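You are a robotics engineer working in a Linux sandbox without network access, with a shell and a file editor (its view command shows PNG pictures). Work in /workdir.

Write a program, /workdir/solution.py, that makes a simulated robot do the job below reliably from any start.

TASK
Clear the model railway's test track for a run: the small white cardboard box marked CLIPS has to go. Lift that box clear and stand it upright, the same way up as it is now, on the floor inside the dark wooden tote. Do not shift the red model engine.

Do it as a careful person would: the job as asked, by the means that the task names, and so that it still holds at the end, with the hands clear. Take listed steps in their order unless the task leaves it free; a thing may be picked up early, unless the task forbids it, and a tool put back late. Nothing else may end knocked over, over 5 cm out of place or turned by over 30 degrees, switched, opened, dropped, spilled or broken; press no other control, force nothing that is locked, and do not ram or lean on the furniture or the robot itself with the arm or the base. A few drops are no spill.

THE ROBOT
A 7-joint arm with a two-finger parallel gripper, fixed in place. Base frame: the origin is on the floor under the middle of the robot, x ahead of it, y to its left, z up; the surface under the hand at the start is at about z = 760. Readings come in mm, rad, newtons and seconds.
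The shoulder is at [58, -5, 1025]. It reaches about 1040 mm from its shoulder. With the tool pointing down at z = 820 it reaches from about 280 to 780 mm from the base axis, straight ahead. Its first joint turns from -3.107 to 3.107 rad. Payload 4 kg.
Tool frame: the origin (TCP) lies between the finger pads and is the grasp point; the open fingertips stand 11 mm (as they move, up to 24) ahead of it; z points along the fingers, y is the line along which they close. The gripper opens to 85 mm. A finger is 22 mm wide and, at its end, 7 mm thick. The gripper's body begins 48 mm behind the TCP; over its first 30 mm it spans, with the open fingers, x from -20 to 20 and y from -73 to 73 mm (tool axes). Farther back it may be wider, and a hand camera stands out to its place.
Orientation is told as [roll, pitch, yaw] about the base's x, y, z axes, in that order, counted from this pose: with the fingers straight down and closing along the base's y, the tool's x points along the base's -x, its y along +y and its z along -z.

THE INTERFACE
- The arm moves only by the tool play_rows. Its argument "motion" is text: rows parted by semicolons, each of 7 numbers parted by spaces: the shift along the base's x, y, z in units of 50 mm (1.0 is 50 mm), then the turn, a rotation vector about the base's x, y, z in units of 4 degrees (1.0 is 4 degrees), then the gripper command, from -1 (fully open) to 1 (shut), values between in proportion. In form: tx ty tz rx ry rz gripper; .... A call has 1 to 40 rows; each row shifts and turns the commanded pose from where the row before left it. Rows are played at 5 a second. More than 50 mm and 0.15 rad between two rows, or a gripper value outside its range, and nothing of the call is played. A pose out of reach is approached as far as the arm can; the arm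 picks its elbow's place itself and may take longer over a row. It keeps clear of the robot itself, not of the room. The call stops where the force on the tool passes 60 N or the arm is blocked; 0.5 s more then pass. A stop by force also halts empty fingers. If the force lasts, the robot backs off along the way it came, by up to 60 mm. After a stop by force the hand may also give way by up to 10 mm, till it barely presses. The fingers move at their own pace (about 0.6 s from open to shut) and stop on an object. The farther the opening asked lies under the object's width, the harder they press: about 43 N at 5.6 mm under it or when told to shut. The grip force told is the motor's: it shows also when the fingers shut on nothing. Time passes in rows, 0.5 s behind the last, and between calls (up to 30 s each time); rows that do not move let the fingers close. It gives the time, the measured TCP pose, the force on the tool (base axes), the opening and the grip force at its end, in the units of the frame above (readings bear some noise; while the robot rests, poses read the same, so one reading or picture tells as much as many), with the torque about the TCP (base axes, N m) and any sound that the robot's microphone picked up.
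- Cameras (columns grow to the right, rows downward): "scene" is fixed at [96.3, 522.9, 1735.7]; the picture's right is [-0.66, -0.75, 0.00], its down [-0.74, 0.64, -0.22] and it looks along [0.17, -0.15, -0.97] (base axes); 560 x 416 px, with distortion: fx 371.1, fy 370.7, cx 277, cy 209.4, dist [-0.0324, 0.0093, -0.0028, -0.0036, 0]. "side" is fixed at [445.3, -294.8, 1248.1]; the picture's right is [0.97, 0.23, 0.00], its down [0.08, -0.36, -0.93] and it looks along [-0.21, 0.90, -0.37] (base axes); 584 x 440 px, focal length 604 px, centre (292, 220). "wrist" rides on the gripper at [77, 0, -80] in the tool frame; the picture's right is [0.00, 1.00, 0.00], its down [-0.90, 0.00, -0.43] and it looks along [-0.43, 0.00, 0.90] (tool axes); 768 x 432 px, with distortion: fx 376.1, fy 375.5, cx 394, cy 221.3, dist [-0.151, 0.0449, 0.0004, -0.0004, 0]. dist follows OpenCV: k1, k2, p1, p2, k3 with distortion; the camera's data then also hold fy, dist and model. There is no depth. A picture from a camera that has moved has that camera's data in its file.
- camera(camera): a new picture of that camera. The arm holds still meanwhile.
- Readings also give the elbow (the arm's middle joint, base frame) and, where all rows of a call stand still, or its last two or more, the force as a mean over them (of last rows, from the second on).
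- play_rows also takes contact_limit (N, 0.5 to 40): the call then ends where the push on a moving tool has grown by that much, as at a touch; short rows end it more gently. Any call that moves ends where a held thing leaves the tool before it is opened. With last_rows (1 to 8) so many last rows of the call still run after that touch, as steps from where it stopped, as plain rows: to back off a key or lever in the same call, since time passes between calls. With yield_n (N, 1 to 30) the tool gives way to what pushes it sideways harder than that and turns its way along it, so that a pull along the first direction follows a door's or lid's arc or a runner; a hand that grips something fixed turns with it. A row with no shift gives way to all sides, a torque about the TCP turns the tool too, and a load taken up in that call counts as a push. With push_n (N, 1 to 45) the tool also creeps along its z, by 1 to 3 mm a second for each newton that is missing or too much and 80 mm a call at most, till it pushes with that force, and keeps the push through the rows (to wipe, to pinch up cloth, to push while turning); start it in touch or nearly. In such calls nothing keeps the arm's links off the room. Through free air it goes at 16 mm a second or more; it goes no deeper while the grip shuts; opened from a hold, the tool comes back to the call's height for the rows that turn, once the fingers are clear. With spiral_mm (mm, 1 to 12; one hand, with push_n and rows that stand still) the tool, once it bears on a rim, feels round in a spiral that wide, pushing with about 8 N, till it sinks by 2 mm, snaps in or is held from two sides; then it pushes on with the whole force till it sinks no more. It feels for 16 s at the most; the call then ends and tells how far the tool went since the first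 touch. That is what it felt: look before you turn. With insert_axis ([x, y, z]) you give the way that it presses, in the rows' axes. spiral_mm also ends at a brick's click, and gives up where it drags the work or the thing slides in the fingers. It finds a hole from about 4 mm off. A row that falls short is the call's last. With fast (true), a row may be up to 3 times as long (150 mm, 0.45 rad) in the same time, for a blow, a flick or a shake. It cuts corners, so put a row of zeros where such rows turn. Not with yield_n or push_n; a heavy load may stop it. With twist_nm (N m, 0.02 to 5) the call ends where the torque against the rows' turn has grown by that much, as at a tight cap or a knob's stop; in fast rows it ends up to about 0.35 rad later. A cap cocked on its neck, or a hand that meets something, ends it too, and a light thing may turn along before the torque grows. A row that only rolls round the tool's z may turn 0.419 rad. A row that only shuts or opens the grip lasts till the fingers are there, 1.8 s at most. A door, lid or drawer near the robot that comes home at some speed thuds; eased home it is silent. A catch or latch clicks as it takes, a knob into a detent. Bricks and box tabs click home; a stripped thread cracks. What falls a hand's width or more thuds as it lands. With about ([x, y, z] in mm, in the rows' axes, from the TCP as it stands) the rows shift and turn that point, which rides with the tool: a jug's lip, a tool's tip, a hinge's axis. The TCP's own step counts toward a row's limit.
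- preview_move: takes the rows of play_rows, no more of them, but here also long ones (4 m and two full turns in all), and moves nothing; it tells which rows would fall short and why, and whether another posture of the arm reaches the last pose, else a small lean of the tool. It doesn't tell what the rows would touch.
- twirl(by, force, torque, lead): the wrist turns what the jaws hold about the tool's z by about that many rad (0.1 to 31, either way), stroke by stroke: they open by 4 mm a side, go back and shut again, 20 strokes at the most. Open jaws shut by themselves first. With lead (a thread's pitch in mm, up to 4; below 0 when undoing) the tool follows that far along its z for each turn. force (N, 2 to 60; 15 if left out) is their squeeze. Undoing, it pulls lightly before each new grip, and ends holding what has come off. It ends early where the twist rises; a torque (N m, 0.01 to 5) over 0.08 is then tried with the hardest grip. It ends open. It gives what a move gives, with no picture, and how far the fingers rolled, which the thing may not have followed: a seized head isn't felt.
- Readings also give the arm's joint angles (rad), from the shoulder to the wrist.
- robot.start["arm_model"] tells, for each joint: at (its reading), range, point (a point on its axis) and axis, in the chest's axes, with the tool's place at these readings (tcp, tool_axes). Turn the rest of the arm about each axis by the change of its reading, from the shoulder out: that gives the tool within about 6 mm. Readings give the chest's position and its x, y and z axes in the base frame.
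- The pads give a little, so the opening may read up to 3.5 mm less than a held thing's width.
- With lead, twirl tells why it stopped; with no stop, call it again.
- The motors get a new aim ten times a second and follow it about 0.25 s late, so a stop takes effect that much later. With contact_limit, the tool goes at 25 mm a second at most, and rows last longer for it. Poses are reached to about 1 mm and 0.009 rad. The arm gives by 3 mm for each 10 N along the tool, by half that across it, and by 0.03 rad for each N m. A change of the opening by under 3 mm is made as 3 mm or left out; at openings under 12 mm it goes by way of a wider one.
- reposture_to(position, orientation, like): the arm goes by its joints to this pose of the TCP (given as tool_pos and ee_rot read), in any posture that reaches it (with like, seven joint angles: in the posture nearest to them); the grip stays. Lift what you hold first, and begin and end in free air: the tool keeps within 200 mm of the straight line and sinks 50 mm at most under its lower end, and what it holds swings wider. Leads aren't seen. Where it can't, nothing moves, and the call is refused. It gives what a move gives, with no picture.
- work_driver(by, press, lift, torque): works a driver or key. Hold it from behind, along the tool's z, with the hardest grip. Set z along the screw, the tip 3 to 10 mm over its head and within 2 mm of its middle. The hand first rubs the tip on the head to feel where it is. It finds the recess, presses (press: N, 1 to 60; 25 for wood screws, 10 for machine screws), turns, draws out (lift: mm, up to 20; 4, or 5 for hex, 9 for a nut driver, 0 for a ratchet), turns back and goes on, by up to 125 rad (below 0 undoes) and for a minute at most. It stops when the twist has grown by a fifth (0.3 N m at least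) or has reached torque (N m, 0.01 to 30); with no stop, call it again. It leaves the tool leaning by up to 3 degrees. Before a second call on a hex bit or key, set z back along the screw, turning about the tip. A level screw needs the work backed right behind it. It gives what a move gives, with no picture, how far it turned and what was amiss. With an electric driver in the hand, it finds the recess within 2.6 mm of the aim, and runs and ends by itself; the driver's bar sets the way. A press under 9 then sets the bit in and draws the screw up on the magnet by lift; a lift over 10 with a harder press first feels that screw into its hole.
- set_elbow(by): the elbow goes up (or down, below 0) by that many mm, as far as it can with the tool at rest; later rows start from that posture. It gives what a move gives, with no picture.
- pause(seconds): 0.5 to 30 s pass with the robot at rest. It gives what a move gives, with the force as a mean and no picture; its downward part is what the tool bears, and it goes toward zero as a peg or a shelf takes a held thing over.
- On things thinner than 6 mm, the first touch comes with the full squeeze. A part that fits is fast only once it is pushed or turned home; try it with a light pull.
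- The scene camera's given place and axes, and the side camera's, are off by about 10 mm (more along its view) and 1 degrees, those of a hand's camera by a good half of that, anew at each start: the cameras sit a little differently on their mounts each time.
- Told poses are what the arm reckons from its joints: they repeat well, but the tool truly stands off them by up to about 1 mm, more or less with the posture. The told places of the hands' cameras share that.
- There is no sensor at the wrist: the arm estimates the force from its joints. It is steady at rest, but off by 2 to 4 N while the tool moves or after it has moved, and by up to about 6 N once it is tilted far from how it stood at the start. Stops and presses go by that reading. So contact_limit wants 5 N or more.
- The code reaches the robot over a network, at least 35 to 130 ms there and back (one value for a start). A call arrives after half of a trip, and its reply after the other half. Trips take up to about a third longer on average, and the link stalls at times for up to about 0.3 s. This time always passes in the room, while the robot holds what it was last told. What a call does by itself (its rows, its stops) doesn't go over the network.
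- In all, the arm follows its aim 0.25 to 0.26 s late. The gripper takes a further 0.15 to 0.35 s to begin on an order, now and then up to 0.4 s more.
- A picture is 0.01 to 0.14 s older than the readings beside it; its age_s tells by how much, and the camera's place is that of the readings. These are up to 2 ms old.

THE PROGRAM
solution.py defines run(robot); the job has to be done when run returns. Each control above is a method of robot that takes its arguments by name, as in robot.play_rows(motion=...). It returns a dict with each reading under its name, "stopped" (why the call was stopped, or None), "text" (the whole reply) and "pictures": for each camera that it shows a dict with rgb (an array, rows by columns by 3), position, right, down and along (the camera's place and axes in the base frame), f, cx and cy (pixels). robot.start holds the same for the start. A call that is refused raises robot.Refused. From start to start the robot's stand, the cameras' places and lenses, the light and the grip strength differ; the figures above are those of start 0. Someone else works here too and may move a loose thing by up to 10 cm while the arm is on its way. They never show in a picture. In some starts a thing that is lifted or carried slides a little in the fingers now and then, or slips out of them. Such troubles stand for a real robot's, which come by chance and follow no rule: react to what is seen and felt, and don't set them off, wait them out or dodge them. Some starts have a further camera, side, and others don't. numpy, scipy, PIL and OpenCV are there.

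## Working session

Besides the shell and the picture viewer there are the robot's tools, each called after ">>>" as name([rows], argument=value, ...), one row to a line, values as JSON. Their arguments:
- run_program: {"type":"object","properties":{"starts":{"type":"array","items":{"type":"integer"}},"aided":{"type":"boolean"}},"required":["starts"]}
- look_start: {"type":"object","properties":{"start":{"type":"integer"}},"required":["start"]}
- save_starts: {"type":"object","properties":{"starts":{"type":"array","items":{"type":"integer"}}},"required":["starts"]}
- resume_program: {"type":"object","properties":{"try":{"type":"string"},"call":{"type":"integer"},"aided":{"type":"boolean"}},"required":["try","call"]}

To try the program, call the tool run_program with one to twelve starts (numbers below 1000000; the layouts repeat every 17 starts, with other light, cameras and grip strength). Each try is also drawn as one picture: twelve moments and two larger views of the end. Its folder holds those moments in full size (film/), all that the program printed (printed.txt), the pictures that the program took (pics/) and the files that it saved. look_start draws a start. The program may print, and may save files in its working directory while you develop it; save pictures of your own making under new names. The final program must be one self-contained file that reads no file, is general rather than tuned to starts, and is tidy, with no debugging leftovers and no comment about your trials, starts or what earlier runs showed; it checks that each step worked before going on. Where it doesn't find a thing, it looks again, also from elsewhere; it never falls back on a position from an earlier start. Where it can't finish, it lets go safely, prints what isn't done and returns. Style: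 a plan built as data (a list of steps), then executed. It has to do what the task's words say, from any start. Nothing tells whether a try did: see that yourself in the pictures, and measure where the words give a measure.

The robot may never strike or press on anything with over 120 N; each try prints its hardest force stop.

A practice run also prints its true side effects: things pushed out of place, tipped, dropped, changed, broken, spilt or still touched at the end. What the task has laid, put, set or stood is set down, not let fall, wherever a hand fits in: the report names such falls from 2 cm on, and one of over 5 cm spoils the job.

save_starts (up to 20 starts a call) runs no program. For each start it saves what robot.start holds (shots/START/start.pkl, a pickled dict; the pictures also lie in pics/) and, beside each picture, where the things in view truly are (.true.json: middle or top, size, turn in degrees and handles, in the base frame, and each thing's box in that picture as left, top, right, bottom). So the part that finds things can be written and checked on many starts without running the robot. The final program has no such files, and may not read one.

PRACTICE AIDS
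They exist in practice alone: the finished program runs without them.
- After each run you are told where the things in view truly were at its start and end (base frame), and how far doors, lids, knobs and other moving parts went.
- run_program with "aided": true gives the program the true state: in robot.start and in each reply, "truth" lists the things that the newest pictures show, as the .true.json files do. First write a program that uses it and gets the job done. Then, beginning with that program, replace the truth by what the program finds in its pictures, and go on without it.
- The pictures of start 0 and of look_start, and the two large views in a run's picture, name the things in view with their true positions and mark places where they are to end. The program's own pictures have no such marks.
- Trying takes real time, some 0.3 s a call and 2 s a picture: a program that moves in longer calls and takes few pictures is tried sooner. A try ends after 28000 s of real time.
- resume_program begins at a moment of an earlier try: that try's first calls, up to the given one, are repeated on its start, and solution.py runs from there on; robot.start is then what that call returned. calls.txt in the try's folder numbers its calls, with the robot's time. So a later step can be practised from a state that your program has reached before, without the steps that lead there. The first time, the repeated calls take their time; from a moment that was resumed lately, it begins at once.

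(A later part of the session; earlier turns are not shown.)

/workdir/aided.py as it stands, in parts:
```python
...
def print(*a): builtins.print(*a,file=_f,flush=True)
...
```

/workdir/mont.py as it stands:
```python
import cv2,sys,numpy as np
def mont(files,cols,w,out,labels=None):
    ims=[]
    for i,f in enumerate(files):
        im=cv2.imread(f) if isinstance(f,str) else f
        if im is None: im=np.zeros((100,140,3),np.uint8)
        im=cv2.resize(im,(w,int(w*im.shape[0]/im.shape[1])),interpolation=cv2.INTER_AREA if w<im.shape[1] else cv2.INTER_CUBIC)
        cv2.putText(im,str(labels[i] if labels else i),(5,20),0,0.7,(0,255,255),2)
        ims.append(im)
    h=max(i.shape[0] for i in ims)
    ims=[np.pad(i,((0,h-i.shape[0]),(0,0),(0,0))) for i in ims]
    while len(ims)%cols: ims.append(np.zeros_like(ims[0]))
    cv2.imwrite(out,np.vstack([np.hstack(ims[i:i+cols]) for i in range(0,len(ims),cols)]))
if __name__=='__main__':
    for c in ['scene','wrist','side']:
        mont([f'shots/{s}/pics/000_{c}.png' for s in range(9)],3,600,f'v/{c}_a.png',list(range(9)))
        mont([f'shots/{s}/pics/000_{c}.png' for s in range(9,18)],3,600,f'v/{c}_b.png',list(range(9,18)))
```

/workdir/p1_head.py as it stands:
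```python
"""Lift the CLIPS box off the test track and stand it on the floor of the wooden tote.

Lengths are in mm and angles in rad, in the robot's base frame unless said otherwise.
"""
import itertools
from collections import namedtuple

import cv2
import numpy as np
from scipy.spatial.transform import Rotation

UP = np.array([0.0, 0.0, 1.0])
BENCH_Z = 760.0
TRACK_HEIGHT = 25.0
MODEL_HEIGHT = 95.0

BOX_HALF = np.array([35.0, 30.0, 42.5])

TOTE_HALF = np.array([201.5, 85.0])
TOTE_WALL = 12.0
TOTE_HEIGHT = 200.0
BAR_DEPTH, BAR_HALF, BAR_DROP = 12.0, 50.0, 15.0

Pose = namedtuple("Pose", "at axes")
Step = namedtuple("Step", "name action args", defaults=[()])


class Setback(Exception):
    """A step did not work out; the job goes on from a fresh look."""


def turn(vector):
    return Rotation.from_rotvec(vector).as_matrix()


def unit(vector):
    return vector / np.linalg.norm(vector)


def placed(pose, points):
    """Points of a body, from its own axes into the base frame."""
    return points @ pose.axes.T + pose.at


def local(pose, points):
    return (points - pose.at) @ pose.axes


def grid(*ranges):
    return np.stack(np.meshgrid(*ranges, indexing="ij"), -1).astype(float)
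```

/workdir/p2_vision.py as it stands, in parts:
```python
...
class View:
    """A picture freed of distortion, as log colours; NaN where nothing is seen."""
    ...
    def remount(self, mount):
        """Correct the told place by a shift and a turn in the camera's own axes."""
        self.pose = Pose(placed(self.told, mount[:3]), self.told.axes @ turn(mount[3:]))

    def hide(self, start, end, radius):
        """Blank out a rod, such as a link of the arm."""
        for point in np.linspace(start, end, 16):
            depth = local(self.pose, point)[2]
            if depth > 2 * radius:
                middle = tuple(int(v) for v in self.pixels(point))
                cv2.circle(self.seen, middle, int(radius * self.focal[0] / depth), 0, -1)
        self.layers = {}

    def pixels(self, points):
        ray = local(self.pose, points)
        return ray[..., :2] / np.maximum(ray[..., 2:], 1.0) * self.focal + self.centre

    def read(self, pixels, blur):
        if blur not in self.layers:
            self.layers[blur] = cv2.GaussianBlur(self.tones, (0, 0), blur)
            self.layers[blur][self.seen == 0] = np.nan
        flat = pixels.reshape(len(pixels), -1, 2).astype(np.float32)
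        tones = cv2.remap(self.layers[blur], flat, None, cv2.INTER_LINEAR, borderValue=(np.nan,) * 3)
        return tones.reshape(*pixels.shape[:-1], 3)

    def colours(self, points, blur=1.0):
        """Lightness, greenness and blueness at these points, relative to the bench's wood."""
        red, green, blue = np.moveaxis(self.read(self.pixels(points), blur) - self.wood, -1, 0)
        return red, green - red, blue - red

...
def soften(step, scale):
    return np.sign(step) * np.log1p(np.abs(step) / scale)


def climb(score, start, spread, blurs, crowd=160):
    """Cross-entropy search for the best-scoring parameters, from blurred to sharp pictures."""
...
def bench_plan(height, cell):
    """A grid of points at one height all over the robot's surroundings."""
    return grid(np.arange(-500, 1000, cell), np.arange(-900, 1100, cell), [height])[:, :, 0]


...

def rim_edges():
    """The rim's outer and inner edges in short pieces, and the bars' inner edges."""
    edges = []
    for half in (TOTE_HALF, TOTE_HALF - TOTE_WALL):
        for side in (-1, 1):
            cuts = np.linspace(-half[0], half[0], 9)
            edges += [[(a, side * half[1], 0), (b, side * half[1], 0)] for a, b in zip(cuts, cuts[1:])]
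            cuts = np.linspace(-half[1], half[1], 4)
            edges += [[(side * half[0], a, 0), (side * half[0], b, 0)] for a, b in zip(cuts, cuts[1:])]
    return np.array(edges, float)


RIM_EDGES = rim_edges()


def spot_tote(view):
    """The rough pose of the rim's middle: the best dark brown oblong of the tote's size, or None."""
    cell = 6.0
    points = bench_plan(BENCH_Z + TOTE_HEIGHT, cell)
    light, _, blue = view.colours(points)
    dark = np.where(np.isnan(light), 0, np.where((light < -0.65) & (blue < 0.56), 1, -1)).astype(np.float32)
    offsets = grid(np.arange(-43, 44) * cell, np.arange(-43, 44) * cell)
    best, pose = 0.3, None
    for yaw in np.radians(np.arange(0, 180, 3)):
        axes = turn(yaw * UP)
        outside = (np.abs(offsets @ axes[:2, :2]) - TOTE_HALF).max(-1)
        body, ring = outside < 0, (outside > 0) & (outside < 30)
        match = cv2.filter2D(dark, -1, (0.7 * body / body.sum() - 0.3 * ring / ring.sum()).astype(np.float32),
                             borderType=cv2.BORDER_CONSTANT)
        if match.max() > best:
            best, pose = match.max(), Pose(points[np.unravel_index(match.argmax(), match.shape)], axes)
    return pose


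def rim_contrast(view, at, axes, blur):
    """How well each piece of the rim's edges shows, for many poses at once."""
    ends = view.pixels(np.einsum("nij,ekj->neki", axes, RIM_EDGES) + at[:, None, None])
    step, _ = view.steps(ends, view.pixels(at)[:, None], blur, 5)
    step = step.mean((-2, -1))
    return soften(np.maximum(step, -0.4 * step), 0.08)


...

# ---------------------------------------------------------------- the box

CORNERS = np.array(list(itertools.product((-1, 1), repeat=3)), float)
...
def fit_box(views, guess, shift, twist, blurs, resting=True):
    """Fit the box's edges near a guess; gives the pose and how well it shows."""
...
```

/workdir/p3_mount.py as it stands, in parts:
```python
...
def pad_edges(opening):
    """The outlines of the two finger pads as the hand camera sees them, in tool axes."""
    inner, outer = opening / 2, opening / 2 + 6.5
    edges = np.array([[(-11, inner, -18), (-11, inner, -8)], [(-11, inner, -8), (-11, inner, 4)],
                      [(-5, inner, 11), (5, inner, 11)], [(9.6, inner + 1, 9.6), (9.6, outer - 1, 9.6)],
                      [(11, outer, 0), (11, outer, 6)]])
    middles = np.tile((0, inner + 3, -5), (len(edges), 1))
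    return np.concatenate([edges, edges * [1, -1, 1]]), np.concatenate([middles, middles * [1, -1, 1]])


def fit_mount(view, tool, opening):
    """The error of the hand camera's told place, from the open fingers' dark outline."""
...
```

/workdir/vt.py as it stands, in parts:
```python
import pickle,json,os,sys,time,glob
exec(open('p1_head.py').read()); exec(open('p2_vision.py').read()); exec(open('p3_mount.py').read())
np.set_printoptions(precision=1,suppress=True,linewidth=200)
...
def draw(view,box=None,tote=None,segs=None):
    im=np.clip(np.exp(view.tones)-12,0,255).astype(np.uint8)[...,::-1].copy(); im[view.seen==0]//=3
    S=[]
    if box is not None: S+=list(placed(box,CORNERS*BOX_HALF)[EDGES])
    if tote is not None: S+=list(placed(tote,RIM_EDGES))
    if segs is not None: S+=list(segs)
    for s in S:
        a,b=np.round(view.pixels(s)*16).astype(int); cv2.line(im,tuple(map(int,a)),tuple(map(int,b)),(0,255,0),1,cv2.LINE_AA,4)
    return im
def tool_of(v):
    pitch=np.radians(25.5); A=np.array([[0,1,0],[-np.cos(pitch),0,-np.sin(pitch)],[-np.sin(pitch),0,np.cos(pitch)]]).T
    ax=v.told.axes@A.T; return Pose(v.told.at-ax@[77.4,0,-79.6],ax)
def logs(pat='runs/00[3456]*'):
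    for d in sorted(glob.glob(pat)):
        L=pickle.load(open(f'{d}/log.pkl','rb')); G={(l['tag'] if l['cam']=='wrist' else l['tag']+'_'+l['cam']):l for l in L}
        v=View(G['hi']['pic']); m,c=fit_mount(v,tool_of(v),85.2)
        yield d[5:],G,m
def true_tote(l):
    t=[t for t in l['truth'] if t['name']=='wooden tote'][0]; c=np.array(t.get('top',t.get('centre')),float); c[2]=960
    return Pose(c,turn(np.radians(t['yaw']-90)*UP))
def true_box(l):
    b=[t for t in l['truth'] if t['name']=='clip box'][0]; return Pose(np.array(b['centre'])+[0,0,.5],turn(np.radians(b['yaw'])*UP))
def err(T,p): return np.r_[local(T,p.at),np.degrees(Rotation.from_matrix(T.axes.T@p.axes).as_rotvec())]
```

View /workdir/v/a.png

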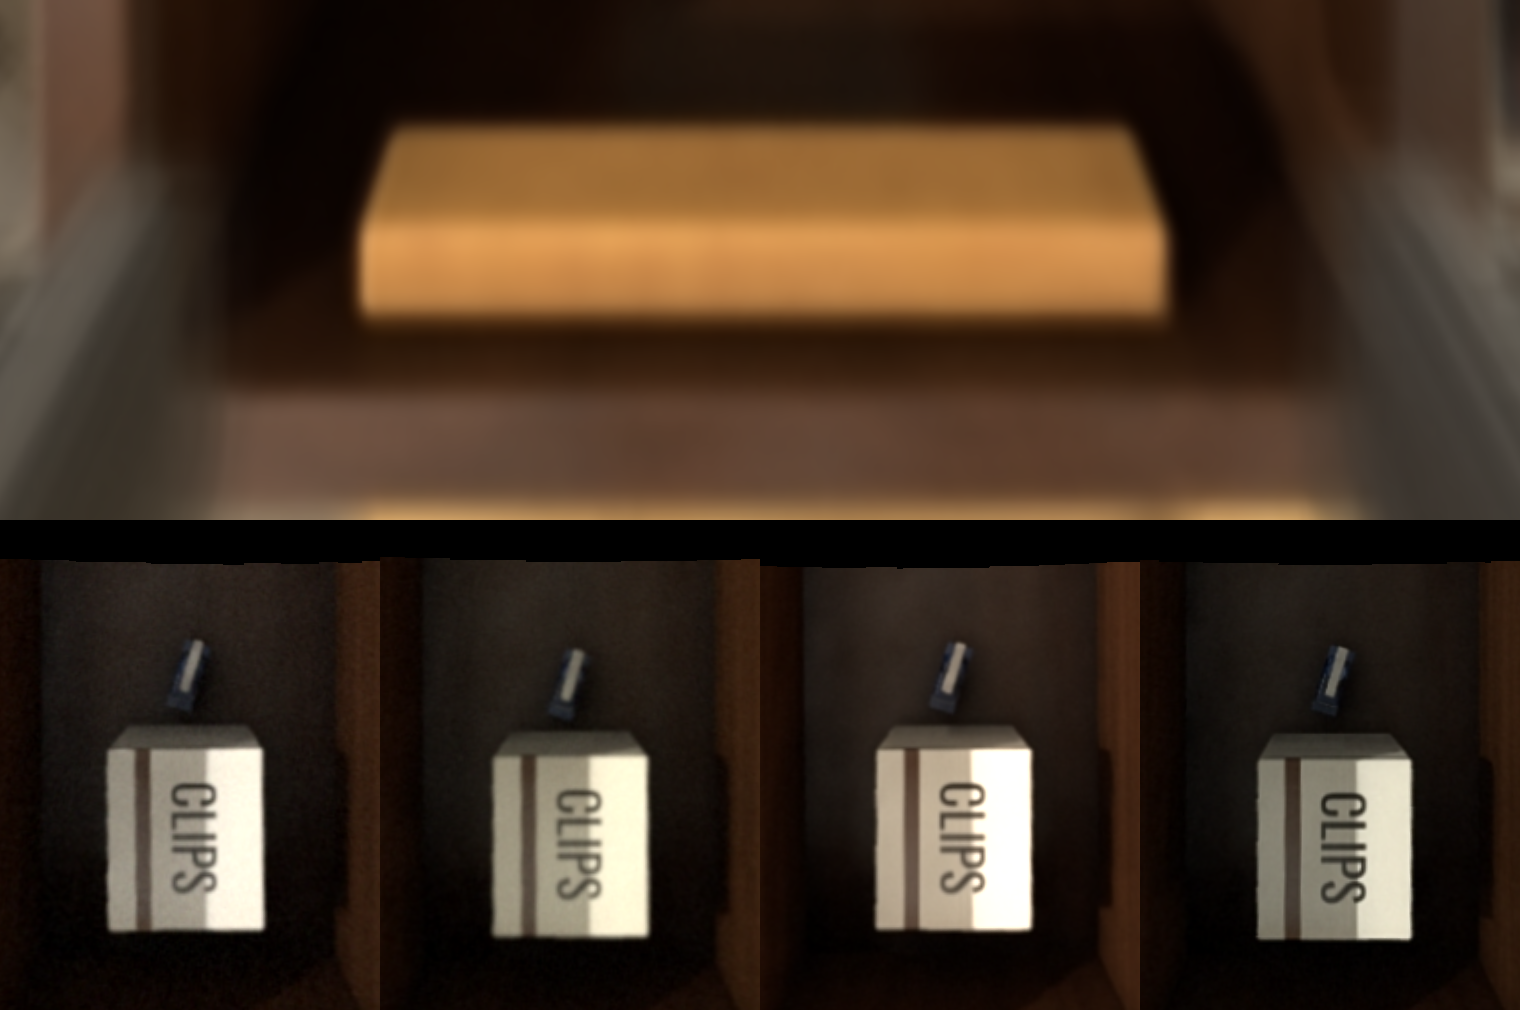

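```bash
cd /workdir && python3 - <<'E'
s=open('p2_vision.py').read()
a=s.index('def rim_edges():'); b=s.index('def spot_tote(view):')
s=s[:a]+'''def rim_edges():
    """The rim's outer and inner edges in short pieces, about the middle of the rim."""
    edges = []
    for half, side in itertools.product((TOTE_HALF, TOTE_INNER), (-1, 1)):
        cuts = np.linspace(-half[0], half[0], 9)
        edges += [[(a, side * half[1], 0), (b, side * half[1], 0)] for a, b in zip(cuts, cuts[1:])]
        cuts = np.linspace(-half[1], half[1], 4)
        edges += [[(side * half[0], a, 0), (side * half[0], b, 0)] for a, b in zip(cuts, cuts[1:])]
    return np.array(edges, float)


def bar_edges():
    """The outline of the pale handle bar at the tote's +x end, as seen from over the tote."""
    front, back = BAR_AT[0] - BAR_HALF[0], BAR_AT[0] + BAR_HALF[0]
    foot, top = BAR_AT[2] - BAR_HALF[2], BAR_AT[2] + BAR_HALF[2]
    path = np.array([(back, 0, top), (back, BAR_HALF[1], top), (front, BAR_HALF[1], top),
                     (front, BAR_HALF[1], foot), (front, 0, foot)])
    edges = np.stack([path[:-1], path[1:]], 1)
    return np.concatenate([edges, edges * [1, -1, 1]])


RIM_EDGES, BAR_EDGES = rim_edges(), bar_edges()


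'''+s[b:]
a=s.index('def rim_contrast('); b=s.index('# ---------------------------------------------------------------- the box')
s=s[:a]+'''def tote_contrast(view, at, axes, blur):
    """How well each edge of the rim and of the +x bar shows, for many poses at once."""
    def steps(edges, middle):
        ends = view.pixels(np.einsum("nij,ekj->neki", axes, edges) + at[:, None, None])
        return view.steps(ends, view.pixels(axes @ middle + at)[:, None], blur, 4)[0].mean(-2)

    rim, bar = steps(RIM_EDGES, np.zeros(3)).mean(-1), -steps(BAR_EDGES, BAR_AT)[..., 0]
    return soften(np.maximum(rim, -0.4 * rim), 0.08), soften(bar, 0.25)


def fit_tote(views, guess, reach, blurs, bar_weight):
    """Fit the tote within `reach` of a guess."""
    spread = np.array([reach, reach, 3.0, reach / 500])

    def poses(trials):
        return placed(guess, trials[:, :3]), guess.axes @ turn(trials[:, 3:] * UP)

    def score(trials, blur):
        shown = [tote_contrast(view, *poses(trials), blur) for view in views]
        total = sum(rim.sum(-1) + bar_weight * bar.sum(-1) for rim, bar in shown)
        return total / len(views) - 0.5 * np.square(trials / spread).sum(-1)

    scatter = np.random.default_rng(0).uniform(-1, 1, (5000, 4)) * spread
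    best, _ = climb(score, scatter[score(scatter, blurs[0]).argmax()], [4.0, 4.0, 1.5, 0.015], blurs)
    at, axes = poses(best[None])
    return Pose(at[0], axes[0])


def tote_clarity(view, tote):
    """How clearly the fainter of the rim's long sides, and the bar, show where they should."""
    rim, bar = tote_contrast(view, tote.at[None], tote.axes[None], 1.5)
    lengthwise = RIM_EDGES[:, 0, 1] == RIM_EDGES[:, 1, 1]
    sides = [np.sort(rim[0, lengthwise & (side * RIM_EDGES[:, 0, 1] > 0)])[-4:].mean() for side in (-1, 1)]
    return min(sides), np.sort(bar[0])[:4].mean()


'''+s[b:]
open('p2_vision.py','w').write(s)
s=open('p1_head.py').read()
s=s.replace('''TOTE_HALF = np.array([201.5, 85.0])
TOTE_WALL = 12.0
TOTE_HEIGHT = 200.0
BAR_DEPTH, BAR_HALF, BAR_DROP = 12.0, 50.0, 15.0
''','''TOTE_HEIGHT, TOTE_WALL = 200.0, 12.0
TOTE_HALF = np.array([201.5, 85.0])
TOTE_INNER = TOTE_HALF - TOTE_WALL
FLOOR = TOTE_WALL - TOTE_HEIGHT
BAR_AT, BAR_HALF = np.array([183.5, 0.0, -23.0]), np.array([6.0, 50.0, 8.0])
''')
open('p1_head.py','w').write(s)
s=open('vt.py').read()
s=s.replace("S+=list(placed(tote,RIM_EDGES))","S+=list(placed(tote,RIM_EDGES))+list(placed(tote,BAR_EDGES))")
open('vt.py','w').write(s)
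E
cat > t3.py <<'E'
from vt import *
from mont import mont
E_=[];ims=[];lab=[]
rng=np.random.default_rng(1)
for d,G,m in logs():
    if 'out' not in G: continue
    T=true_tote(G['out']); out=[]
    v=View(G['out']['pic'],m)
    for k in range(3):
        g=Pose(placed(T,rng.uniform(-1,1,size=3)*[45,45,0]),T.axes@turn(rng.normal()*.03*UP))
        t0=time.time(); p=fit_tote([v],g,60,(8.,4.,2.,1.),2.); t1=time.time()
        out.append(np.r_[err(T,Pose(placed(p,np.array([111,0,0]))-T.axes[:,0]*111,p.axes))[[0,1,2,5]],tote_clarity(v,p)])
    print(d,*out,round(t1-t0,2)); E_+=out
E_=np.array(E_); np.set_printoptions(precision=2); print(np.median(E_,0)); print(E_.std(0))
E
python3 t3.py
```

```text
003_start0 [-2.6 -0.8  0.7 -0.3  1.5  1.3] [-2.5 -1.2 -0.  -0.   1.4  1.2] [-2.4 -1.2 -0.  -0.   1.4  1.2] 0.48
003_start1 [-1.6  6.3  2.5 -4.4  1.   1.1] [-1.1 -0.5 -0.6 -0.   1.4  1. ] [-1.1 -0.5 -0.6 -0.   1.4  1. ] 0.44
003_start2 [-1.9 -0.1 -0.2  0.1  1.5  1.3] [-1.9 -0.  -0.2  0.1  1.5  1.3] [-2.  -0.1 -0.2  0.1  1.5  1.3] 0.44
004_start10 [-1.3  1.  -0.5  0.   1.5  1.4] [-1.2  1.  -0.5  0.   1.5  1.4] [-1.2  1.  -0.5  0.   1.5  1.4] 0.46
004_start11 [-1.6  1.   0.4  0.1  1.5  1.4] [-1.6  1.   0.4  0.1  1.5  1.4] [-1.6  1.   0.4  0.1  1.5  1.4] 0.42
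004_start12 [-2.7 -0.7  0.6 -0.2  1.4  1.3] [-2.7 -0.7  0.5 -0.2  1.4  1.3] [-2.7 -0.7  0.5 -0.2  1.4  1.3] 0.43
004_start13 [-2.2  0.6 -0.5 -0.1  1.4  1.3] [-2.2  0.6 -0.4 -0.1  1.4  1.3] [-2.2  0.6 -0.4 -0.1  1.4  1.3] 0.42
004_start14 [-4.6 -0.5 -0.2  0.2  1.4  1.3] [-4.6 -0.5 -0.2  0.2  1.4  1.3] [-4.6 -0.5 -0.2  0.2  1.4  1.3] 0.44
004_start3 [-0.9  5.6  1.6 -3.4  0.9  1.2] [-0.2  0.8 -0.3 -0.1  1.5  1.3] [-0.2  0.8 -0.3 -0.1  1.5  1.3] 0.43
004_start4 [-4.1  5.4  2.1 -4.4  1.   1.1] [-4.1  5.4  2.  -4.4  1.   1.1] [-4.1  5.4  2.  -4.4  1.   1.1] 0.45
004_start5 [-0.7  0.4 -0.6  0.2  1.4  1.2] [-0.7  0.4 -0.6  0.1  1.4  1.2] [ 0.1  5.8  0.2 -4.   1.   1.1] 0.37
004_start6 [-3.9  0.5  0.8  0.3  1.4  1.3] [-3.7  7.   2.7 -4.6  1.   1.1] [-3.9  0.5  0.8  0.3  1.4  1.3] 0.38
004_start7 [-2.2  5.3  2.3 -3.7  0.9  1.1] [-0.9  0.1  0.   0.1  1.5  1.3] [-0.9  0.   0.   0.1  1.5  1.3] 0.37
004_start9 [-1.4  0.1  0.9  0.2  1.5  1.3] [-1.4  0.1  0.9  0.2  1.5  1.3] [-1.3  0.1  0.9  0.2  1.5  1.3] 0.42
005_start15 [-2.5 -0.2 -0.4 -0.   1.4  1.4] [-2.5 -0.2 -0.4 -0.1  1.4  1.4] [-3.4  7.7  2.8 -5.4  1.1  1. ] 0.44
005_start16 [-2.3  0.2  0.1 -0.2  1.4  1.4] [-2.3  0.1  0.1 -0.2  1.4  1.4] [-2.3  0.1  0.  -0.2  1.4  1.4] 0.45
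005_start17 [-1.2  0.5  0.2  0.1  1.5  1.3] [-1.2  0.5  0.2  0.1  1.5  1.3] [-1.1  0.5  0.2  0.   1.4  1.3] 0.47
005_start8 [-0.8  1.2  1.3  0.2  1.4  1.4] [-0.7  1.3  1.1  0.3  1.5  1.4] [-0.9  1.2  1.4  0.2  1.4  1.4] 0.44
006_start20 [-0.7  1.5 -0.1 -0.1  1.5  1.3] [-0.7  1.5 -0.1 -0.2  1.5  1.3] [-0.5  6.6  1.2 -3.6  0.9  1.2] 0.45
006_start21 [-4.1 -0.3 -0.6 -0.2  1.4  1.2] [-4.1 -0.3 -0.6 -0.2  1.4  1.2] [-4.1 -0.3 -0.6 -0.2  1.4  1.1] 0.48
006_start22 [-2.5  4.1  1.6 -3.6  0.9  1.2] [-2.8 -1.   0.3  0.1  1.5  1.3] [-2.7 -1.   0.3  0.1  1.5  1.4] 0.44
006_start24 [-2.6  6.1  0.5 -3.9  1.   1.1] [-2.   0.7 -0.3  0.1  1.4  1.4] [-2.   0.7 -0.3  0.   1.5  1.4] 0.46
006_start25 [-3.3 -0.8  0.5 -0.1  1.4  1.2] [-3.3 -0.8  0.5 -0.1  1.4  1.2] [-3.3 -0.8  0.5 -0.1  1.4  1.2] 0.45
006_start26 [-1.2  0.5 -0.7  0.2  1.4  1.4] [-1.2  0.5 -0.7  0.2  1.4  1.4] [-1.2  0.5 -0.7  0.3  1.4  1.4] 0.47
006_start27 [-0.6 -0.5 -0.9 -0.1  1.6  1.4] [-0.6 -0.4 -0.9 -0.1  1.6  1.4] [-0.6 -0.5 -0.8 -0.1  1.6  1.4] 0.46
006_start28 [ 0.   0.2  0.2 -0.2  1.5  1.4] [-0.   0.2  0.2 -0.2  1.5  1.4] [ 0.   0.2  0.3 -0.2  1.5  1.4] 0.47
006_start29 [-1.7  5.5  1.1 -3.8  0.8  1.2] [-1.7  5.4  1.3 -3.8  0.8  1.2] [-1.8  0.4  0.1 -0.3  1.4  1.3] 0.47
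006_start30 [-2.8  0.2  0.3  0.   1.4  1.3] [-2.8  0.2  0.3  0.   1.4  1.3] [-2.8  0.2  0.3  0.   1.4  1.3] 0.47
006_start31 [-1.3  0.4  0.3 -0.3  1.5  1.3] [-1.3  0.4  0.3 -0.2  1.5  1.3] [-1.3  0.4  0.3 -0.2  1.5  1.3] 0.45
[-1.83  0.39  0.2  -0.08  1.44  1.3 ]
[1.21 2.19 0.84 1.53 0.2  0.1 ]
```

```bash
cd /workdir && python3 - <<'E'
s=open('p2_vision.py').read()
old=s[s.index('    scatter = np.random.default_rng(0).uniform(-1, 1, (5000, 4))'):s.index('    at, axes = poses(best[None])\n    return Pose(at[0], axes[0])\n\n\ndef tote_clarity')]
new='''    scatter = np.random.default_rng(0).uniform(-1, 1, (4000, 4)) * spread
    seeds = [batch[score(batch, blurs[0]).argmax()] for batch in np.split(scatter[scatter[:, 3].argsort()], 5)]
    best, _ = max((climb(score, seed, [4.0, 4.0, 1.5, 0.012], blurs, 96) for seed in seeds), key=lambda fit: fit[1])
'''
s=s.replace(old,new); open('p2_vision.py','w').write(s)
E
cat > t5.py <<'E'
import vt
from vt import *
np.set_printoptions(precision=2)
D=[]
for d in sorted(glob.glob('runs/00[3456]*')):
    L=pickle.load(open(f'{d}/log.pkl','rb')); G={l['tag']:l for l in L if l['cam']=='wrist'}
    D.append((View(G['hi']['pic']),View(G['low']['pic']),true_box(G['low'])))
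def trial(far,tip,cx,cz,th,near):
    def pad_edges(opening):
        inner, outer = opening / 2, opening / 2 + th
        edges = np.array([[(-far, inner, -18), (-far, inner, -8)], [(-far, inner, -8), (-far, inner, 4)],
                      [(-5, inner, tip), (5, inner, tip)], [(cx, inner + 1, cz), (cx, outer - 1, cz)],
                      [(near, outer, 0), (near, outer, 6)]])
        middles = np.tile((0, inner + 3, -5), (len(edges), 1))
        return np.concatenate([edges, edges * [1, -1, 1]]), np.concatenate([middles, middles * [1, -1, 1]])
    vt.pad_edges=pad_edges
    M=[];Er=[];C=[]
    for v,lo,B in D:
        m,c=fit_mount(v,tool_of(v),85.2); lo.remount(m); M.append(np.r_[m[:3],np.degrees(m[3:])]); C.append(c.mean())
        p,s=fit_box([lo],B,2,.02,(2.,1.,1.),resting=False); Er.append(err(B,p))
    print((far,tip,cx,cz,th,near),np.mean(M,0),np.mean(C).round(3),'\n    ',np.mean(Er,0),np.std(Er,0))
for a in [(11,11,9.6,9.6,6.5,11),(11,11,9.9,9.6,6.5,11),(11,11,9.3,9.6,6.5,11),(11,11,9.6,9.6,6.8,11),(10.7,11,9.6,9.6,6.5,11),(11,10.7,9.6,9.6,6.5,11),(11,11.3,9.6,9.6,6.5,11)]: trial(*a)
E
python3 t5.py
```

```text
(11, 11, 9.6, 9.6, 6.5, 11) [-0.95  0.82 -0.21  0.24 -0.   -0.  ] 1.041 
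     [-0.42  0.32 -1.14  0.02  0.21  0.04] [0.83 0.68 0.55 0.2  0.31 0.16]
(11, 11, 9.9, 9.6, 6.5, 11) [-0.9   0.88 -0.16  0.34 -0.02  0.01] 1.024 
     [-0.62  0.32 -1.29  0.01  0.31  0.03] [0.8  0.68 0.55 0.21 0.3  0.17]
(11, 11, 9.3, 9.6, 6.5, 11) [-0.83  0.83 -0.32  0.17 -0.07 -0.02] 1.041 
     [-0.24  0.24 -0.93 -0.05  0.13  0.03] [0.83 0.66 0.62 0.3  0.3  0.19]
(11, 11, 9.6, 9.6, 6.8, 11) [-0.93  0.98 -0.39  0.36 -0.02  0.  ] 1.027 
     [-0.68  0.3  -1.07  0.01  0.32  0.04] [0.83 0.68 0.57 0.21 0.31 0.16]
(10.7, 11, 9.6, 9.6, 6.5, 11) [-0.83  0.45 -0.32  0.07 -0.07 -0.02] 1.041 
     [-0.33  0.24 -0.98 -0.05  0.04  0.03] [0.82 0.65 0.62 0.29 0.31 0.19]
(11, 10.7, 9.6, 9.6, 6.5, 11) [-0.89  0.97 -0.44  0.31 -0.04 -0.01] 1.034 
     [-0.56  0.28 -0.96 -0.01  0.27  0.04] [0.81 0.66 0.58 0.26 0.29 0.18]
(11, 11.3, 9.6, 9.6, 6.5, 11) [-1.03  0.72 -0.01  0.2   0.03 -0.01] 1.041 
     [-0.31  0.34 -1.31  0.04  0.17  0.07] [0.82 0.7  0.55 0.24 0.29 0.18]
```

```bash
cd /workdir && python3 - <<'E'
s=open('p3_mount.py').read()
s=s.replace('''[[(-11, inner, -18), (-11, inner, -8)], [(-11, inner, -8), (-11, inner, 4)],''','''[[(-10.7, inner, -18), (-10.7, inner, -8)], [(-10.7, inner, -8), (-10.7, inner, 4)],''').replace('[(9.6, inner + 1, 9.6), (9.6, outer - 1, 9.6)]','[(9.4, inner + 1, 9.6), (9.4, outer - 1, 9.6)]')
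open('p3_mount.py','w').write(s)
s=open('p2_vision.py').read()
a=s.index('    def hide(self'); b=s.index('    def pixels(self')
s=s[:a]+'''    def hide(self, points):
        """Blank out the body that these points span."""
        hull = cv2.convexHull(np.clip(self.pixels(points.reshape(-1, 3)), -9999, 9999).astype(np.int32))
        cv2.fillConvexPoly(self.seen, hull, 0)
        self.layers = {}

'''+s[b:]
open('p2_vision.py','w').write(s)
E
cat >> vt.py <<'E'
def hide_arm(v,d):
    tcp=np.array(d['tool_pos']); sh=np.array(d['arm_model']['point'][1])+d['chest position']
    j=[tcp+40*UP,tcp+310*UP,np.array(d['elbow']),sh,sh-150*UP]
    for a,b in zip(j,j[1:]): v.hide(np.array([a,b])[:,None]+55*CORNERS)
E
cat > t1.py <<'E'
from vt import *
from mont import mont
ims=[];lab=[]
for s in sorted(int(x) for x in os.listdir('shots')):
    d=pickle.load(open(f'shots/{s}/start.pkl','rb'))
    T={t['name']:t for t in json.load(open(f'shots/{s}/pics/000_scene.true.json'))['things']}
    t=T['wooden tote']; tc=np.array(t.get('top',t.get('centre'))); tc[2]=960; TT=Pose(tc,turn(-np.pi/4*UP))
    v=View(d['pictures']['scene'])
    G=grid(np.linspace(-1,1,30)*TOTE_HALF[0],np.linspace(-1,1,12)*TOTE_HALF[1],[0])[:,:,0]
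    f0=np.isfinite(v.colours(placed(TT,G))[0]).mean()
    hide_arm(v,d)
    p=spot_tote(v); p=Pose(p.at,p.axes@turn(np.pi*UP))
    f=np.isfinite(v.colours(placed(p,G))[0]).mean()
    q=fit_tote([v],p,25,(2.,1.),0)
    print(s,err(TT,p)[[0,1,5]],err(TT,q)[[0,1,5]],round(f0,2),round(f,2),np.array(tote_clarity(v,q)))
    if s in (3,104,111,112,113,14): ims.append(draw(v,tote=p)); lab.append(s)
mont(ims,3,600,'v/a.png',lab)
E
python3 t1.py; python3 t3.py | tail -2
```

```text
0 [ 7.8 -3.5 -0. ] [ 3.1 -1.   0.2] 1.0 1.0 [1.7 1.3]
1 [-19.1  13.4   3. ] [-7.3 11.6  0.7] 0.99 0.9 [ 1.8 -0.8]
2 [ -1.4 -12.7  -0. ] [-5.8 -8.1 -0.2] 1.0 1.0 [1.8 1.2]
3 [-0.7 64.3 -3. ] [ 2.9 56.5  0.6] 0.74 0.64 [ 0.4 -0.1]
4 [  6.4 -12.   -0. ] [  4.  -11.8   0.3] 1.0 1.0 [1.9 1.5]
5 [ 2.8 25.5 -0. ] [ 3.8 16.8 -0.2] 1.0 1.0 [1.9 1.2]
6 [ 7.8 -3.5 -3. ] [ 3.  -9.  -1.7] 1.0 0.83 [2.1 0. ]
7 [10.6 17.7 -0. ] [8.2 6.8 0.4] 0.91 0.89 [1.9 0.8]
8 [-5.7 25.5 -0. ] [ 0.3 21.5  0.8] 1.0 1.0 [1.8 1.2]
9 [  7.8 -12.   -3. ] [ 20.  -10.9  -1.2] 0.92 0.94 [ 1.4 -0.3]
10 [10.6  0.7 -0. ] [25.9 -0.8  1.6] 0.95 0.96 [ 1.6 -1.1]
11 [11.3  8.5 -0. ] [ 6.3 12.2  0.3] 1.0 1.0 [1.7 1.2]
12 [ 3.5  0.7 -0. ] [20.5 -8.3 -1.2] 0.94 0.95 [ 2.1 -1.1]
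13 [19.1  0.7 -0. ] [15.7  3.3 -0.2] 1.0 0.93 [2.4 0.1]
14 [ 2.8  0.  -0. ] [23.1 -8.3 -0.5] 0.97 0.98 [ 2.  -0.4]
15 [  6.4 -12.   -0. ] [ 7.7 -9.  -0. ] 1.0 1.0 [1.7 1.4]
16 [-5.7 -8.5 -3. ] [10.5 -9.1 -0.4] 0.98 0.98 [ 1.6 -1. ]
17 [ 3.5  9.2 -0. ] [ 7.6  3.2 -1.6] 1.0 1.0 [ 1.6 -0.3]
18 [ 2.1 -7.8 -0. ] [ 1.  -3.7  0.9] 1.0 1.0 [1.8 1. ]
19 [  2.8 -17.   -0. ] [ 24.5 -25.9   0.5] 0.96 0.78 [2.1 0. ]
100 [10.6  9.2 -3. ] [12.2 10.7  0.3] 1.0 1.0 [ 1.5 -0.7]
101 [-1.4 21.2 -0. ] [-18.6  16.5  -0.1] 1.0 1.0 [ 2.  -0.4]
102 [-4.9 -7.8 -0. ] [ -0.6 -14.3  -0.3] 1.0 0.82 [2. 0.]
103 [ 6.4 -3.5 -0. ] [ 7.  -2.2 -0.5] 0.99 1.0 [1.7 1. ]
104 [58.  12.7  3. ] [40.3  3.1 -0. ] 1.0 1.0 [ 2.4 -0. ]
105 [-9.2  4.9 -0. ] [-11.1   3.8  -0.6] 1.0 0.99 [2.  1.5]
106 [-2.1  4.9 -0. ] [-2.   4.1  0.2] 1.0 1.0 [2.  1.3]
107 [-5.7 -8.5 -3. ] [-11.7  -7.   -1.2] 1.0 1.0 [1.9 1.4]
108 [-30.4  -7.8   3. ] [-26.2  -2.7   0.1] 0.69 0.61 [1.5 1.3]
109 [10.6 -7.8 -0. ] [ 5.3 -9.3  0.4] 0.98 1.0 [2. 1.]
110 [-1.4  4.2 -0. ] [ 0.4  5.3 -0.7] 0.71 0.71 [1.6 1.3]
111 [ -9.2  47.4 -15. ] [ -7.1  35.1 -15.1] 0.76 0.81 [ 1.2 -0.5]
112 [57.3  4.9  3. ] [33.  -5.6  0.9] 1.0 1.0 [ 2.3 -0. ]
113 [-5.7 59.4 -6. ] [-8.2 54.5 -7.2] 0.75 0.82 [ 1.  -0.6]
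114 [24.7 13.4 -0. ] [30.3  4.6  1.4] 0.98 0.99 [2.1 1. ]
115 [ 6.4 -3.5 -3. ] [ 3.4 -4.5 -0.4] 1.0 1.0 [1.7 1.2]
116 [-9.9 21.2  3. ] [ 2.1 16.9  1.3] 1.0 0.86 [ 1.8 -0.2]
117 [-14.8   0.7  -0. ] [-0.   3.7 -0.1] 1.0 0.84 [ 1.7 -0.5]
118 [-1.4 12.7 -0. ] [-1.8 13.2  0.9] 1.0 1.0 [1.9 1.1]
119 [-17.7 -20.5  -0. ] [-17.7 -16.6   0.1] 1.0 1.0 [1.7 1.3]
[-1.38 -0.07  0.3   0.03  1.45  1.29]
[1.17 0.69 0.55 0.2  0.05 0.09]
```

View /workdir/v/a.png

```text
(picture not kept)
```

```bash
cd /workdir
python3 - <<'E'
s=open('p2_vision.py').read()
old=s[s.index("    light, _, blue = view.colours(points)\n    dark"):s.index("    offsets = grid(np.arange(-43")]
new='''    light, _, blue = view.colours(np.stack([points, points - TOTE_HEIGHT * UP]))
    dark = np.clip((-0.65 - light) / 0.5, -1, 1)
    dark = np.nan_to_num(np.fmin(*np.where(blue > 0.56, -1, dark))).astype(np.float32)
'''
s=s.replace(old,new).replace("best, pose = 0.3, None","best, pose = 0.2, None")
open('p2_vision.py','w').write(s)
E
cat > t1.py <<'E'
from vt import *
out=[]
for s in sorted(int(x) for x in os.listdir('shots')):
    d=pickle.load(open(f'shots/{s}/start.pkl','rb'))
    T={t['name']:t for t in json.load(open(f'shots/{s}/pics/000_scene.true.json'))['things']}
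    t=T['wooden tote']; tc=np.array(t.get('top',t.get('centre'))); tc[2]=960; TT=Pose(tc,turn(-np.pi/4*UP))
    v=View(d['pictures']['scene']); hide_arm(v,d)
    p=spot_tote(v)
    if p is None: out.append(f'{s} none'); continue
    p=Pose(p.at,p.axes@turn(np.pi*UP))
    e=err(TT,Pose(placed(p,BAR_AT)-TT.axes@BAR_AT,p.axes))[[0,1,5]]
    out.append(f'{s}:{np.round(e).astype(int)}')
print(' '.join(out))
E
python3 t1.py
```

```text
Traceback (most recent call last):
  File "/workdir/t1.py", line 8, in <module>
    p=spot_tote(v)
  File "<string>", line 119, in spot_tote
  File "<string>", line 53, in colours
  File "<string>", line 48, in read
cv2.error: OpenCV(4.12.0) /io/opencv/modules/imgproc/src/imgwarp.cpp:1713: error: (-215:Assertion failed) dst.cols < SHRT_MAX && dst.rows < SHRT_MAX && src.cols < SHRT_MAX && src.rows < SHRT_MAX in function 'remap'
```

```bash
cd /workdir && python3 - <<'E'
s=open('p2_vision.py').read()
s=s.replace("flat = pixels.reshape(len(pixels), -1, 2).astype(np.float32)\n        tones = cv2.remap(self.layers[blur], flat, None, cv2.INTER_LINEAR, borderValue=(np.nan,) * 3)\n        return tones.reshape(*pixels.shape[:-1], 3)",
"count = pixels.size // 2\n        table = np.resize(pixels.astype(np.float32), (count // 512 + 1, 512, 2))\n        tones = cv2.remap(self.layers[blur], table, None, cv2.INTER_LINEAR, borderValue=(np.nan,) * 3)\n        return tones.reshape(-1, 3)[:count].reshape(*pixels.shape[:-1], 3)")
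open('p2_vision.py','w').write(s)
E
python3 t1.py
```

```text
0:[4 1 0] 1:[-53  13   0] 2:[ -6 -18  -3] 3:[ 2 61 15] 4:[ 2 -8  0] 5:[ 3 25  0] 6:[  3 -17  -3] 7:[ 6 13  0] 8:[ 3 25  0] 9:[-69 -13  -3] 10:[10 27  3] 11:[ 7 22  3] 12:[-22  -9  -3] 13:[28  1  0] 14:[-35  -4   0] 15:[11 -8  0] 16:[-6  8  0] 17:[ 8 47  0] 18:[2 1 0] 19:[-40 -17   0] 100:[ 6  4 -3] 101:[-6 17  0] 102:[ -1 -12   0] 103:[15 -4  0] 104:[15 22  3] 105:[-9  5  0] 106:[-2  5  0] 107:[-10 -14  -3] 108:[-26   6   3] 109:[11 -8  0] 110:[ 1 -3 -9] 111:[-22  26   0] 112:[ 2 10  3] 113:[-14  17   0] 114:[25 13  0] 115:[  6 -13  -3] 116:[-6 17  0] 117:[-45  -5  -3] 118:[-1 13  0] 119:[ -9 -12   0]
```

```bash
cd /workdir && cat > t6.py <<'E'
from vt import *
D=[]
cell=6.0
points=bench_plan(960,cell)[20:150,130:320]
for s in sorted(int(x) for x in os.listdir('shots')):
    d=pickle.load(open(f'shots/{s}/start.pkl','rb'))
    T={t['name']:t for t in json.load(open(f'shots/{s}/pics/000_scene.true.json'))['things']}
    t=T['wooden tote']; tc=np.array(t.get('top',t.get('centre'))); tc[2]=960; TT=Pose(tc,turn(-np.pi/4*UP))
    v=View(d['pictures']['scene']); hide_arm(v,d)
    points=bench_plan(960,cell)[40:175,185:305]
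    D.append((s,TT,v.colours(np.stack([points,points-200*UP]))))
offsets = grid(np.arange(-43, 44) * cell, np.arange(-43, 44) * cell)
def run(name,f,rw):
    K=[]
    for y in np.radians(np.arange(-66,-23,3)):
        axes=turn(y*UP); outside=(np.abs(offsets@axes[:2,:2])-TOTE_HALF).max(-1); body,ring=outside<0,(outside>0)&(outside<30)
        K.append((axes,((1-rw)*body/body.sum()-rw*ring/ring.sum()).astype(np.float32)))
    E=[];B=[]
    for s,TT,c in D:
        dark=np.nan_to_num(f(*c)).astype(np.float32); best=-9
        for axes,k in K:
            m=cv2.filter2D(dark,-1,k,borderType=cv2.BORDER_CONSTANT)
            if m.max()>best: best=m.max(); p=Pose(points[np.unravel_index(m.argmax(),m.shape)],axes)
        E.append(err(TT,Pose(placed(p,BAR_AT)-TT.axes@BAR_AT,p.axes))[[0,1,5]]); B.append(best)
    E=np.abs(E); print(name,rw,'rms',np.sqrt((E**2).mean(0)),'top',np.sort(E,0)[-3:].T.round().astype(int).tolist(),'minscore',round(min(B),2))
def mk(thr,slope,mode,red=0):
    def f(l,g,b):
        d=np.clip((thr-l-red*g)/slope,-1,1); d=np.where(b>0.56,-1,d)
        return {'min':lambda:np.fmin(*d),'mean':lambda:np.nan_to_num(d).mean(0),'rim':lambda:d[0],'w':lambda:np.nan_to_num(d[0])*.7+.3*np.nan_to_num(d[1])}[mode]()
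    return f
for mode in ('min','mean','w'):
    for thr,slope in ((-.65,.5),(-.45,.4),(-.65,.15),(-.85,.5)):
        for rw in (.3,.45): run(f'{mode} {thr} {slope}',mk(thr,slope,mode),rw)
E
python3 t6.py
```

```text
min -0.65 0.5 0.3 rms [20.7 18.4  3.3] top [[45, 53, 69], [27, 47, 61], [3, 9, 15]] minscore 0.32
min -0.65 0.5 0.45 rms [19.8 19.9  3.9] top [[40, 53, 69], [26, 47, 83], [3, 9, 21]] minscore 0.3
min -0.45 0.4 0.3 rms [21.2 19.2  6.4] top [[45, 53, 77], [27, 32, 88], [21, 21, 21]] minscore 0.36
min -0.45 0.4 0.45 rms [15.1 18.   6.7] top [[26, 40, 53], [22, 25, 88], [21, 21, 21]] minscore 0.3
min -0.65 0.15 0.3 rms [21.2 20.7  4.3] top [[41, 53, 74], [27, 43, 83], [6, 9, 21]] minscore 0.34
min -0.65 0.15 0.45 rms [15.1 19.9  5.5] top [[31, 40, 53], [27, 43, 83], [15, 21, 21]] minscore 0.33
min -0.85 0.5 0.3 rms [28.2 18.1  2.9] top [[61, 69, 97], [31, 32, 38], [3, 3, 9]] minscore 0.29
min -0.85 0.5 0.45 rms [25.9 16.6  2. ] top [[53, 69, 97], [26, 30, 47], [3, 3, 3]] minscore 0.28
mean -0.65 0.5 0.3 rms [20.2 23.6  3.8] top [[45, 54, 76], [27, 36, 117], [6, 6, 21]] minscore 0.33
mean -0.65 0.5 0.45 rms [26.1 23.3  3.6] top [[54, 54, 80], [25, 26, 122], [6, 6, 21]] minscore 0.28
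mean -0.45 0.4 0.3 rms [21.3 24.3  5.8] top [[45, 54, 80], [27, 27, 130], [21, 21, 21]] minscore 0.37
mean -0.45 0.4 0.45 rms [27.1 23.6  3.4] top [[58, 59, 80], [21, 25, 130], [3, 3, 21]] minscore 0.28
mean -0.65 0.15 0.3 rms [21.2 23.7  4.9] top [[49, 50, 76], [30, 36, 117], [3, 21, 21]] minscore 0.33
mean -0.65 0.15 0.45 rms [26.1 22.6  3.5] top [[54, 58, 76], [25, 26, 117], [3, 3, 21]] minscore 0.29
mean -0.85 0.5 0.3 rms [19.6 22.6  3.9] top [[36, 39, 76], [26, 27, 109], [6, 6, 21]] minscore 0.28
mean -0.85 0.5 0.45 rms [24.8 23.5  3.5] top [[54, 65, 80], [26, 42, 113], [3, 3, 21]] minscore 0.27
w -0.65 0.5 0.3 rms [11.3 19.4  5.5] top [[23, 25, 36], [25, 27, 92], [15, 21, 21]] minscore 0.31
w -0.65 0.5 0.45 rms [19.8 22.8  5.9] top [[49, 54, 72], [23, 25, 122], [21, 21, 21]] minscore 0.26
w -0.45 0.4 0.3 rms [20.2 14.9  5.9] top [[40, 49, 92], [25, 25, 55], [21, 21, 21]] minscore 0.35
w -0.45 0.4 0.45 rms [23.1 14.2  4.9] top [[57, 58, 92], [22, 25, 55], [3, 21, 21]] minscore 0.28
w -0.65 0.15 0.3 rms [16.1 20.   5.5] top [[40, 49, 53], [27, 27, 92], [15, 21, 21]] minscore 0.32
w -0.65 0.15 0.45 rms [19.5 22.4  5.4] top [[53, 58, 68], [25, 25, 117], [15, 21, 21]] minscore 0.28
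w -0.85 0.5 0.3 rms [14.7 19.6  4.1] top [[36, 36, 39], [27, 35, 83], [3, 6, 21]] minscore 0.27
w -0.85 0.5 0.45 rms [16.4 21.4  3.9] top [[25, 36, 76], [25, 29, 109], [3, 9, 21]] minscore 0.25
```

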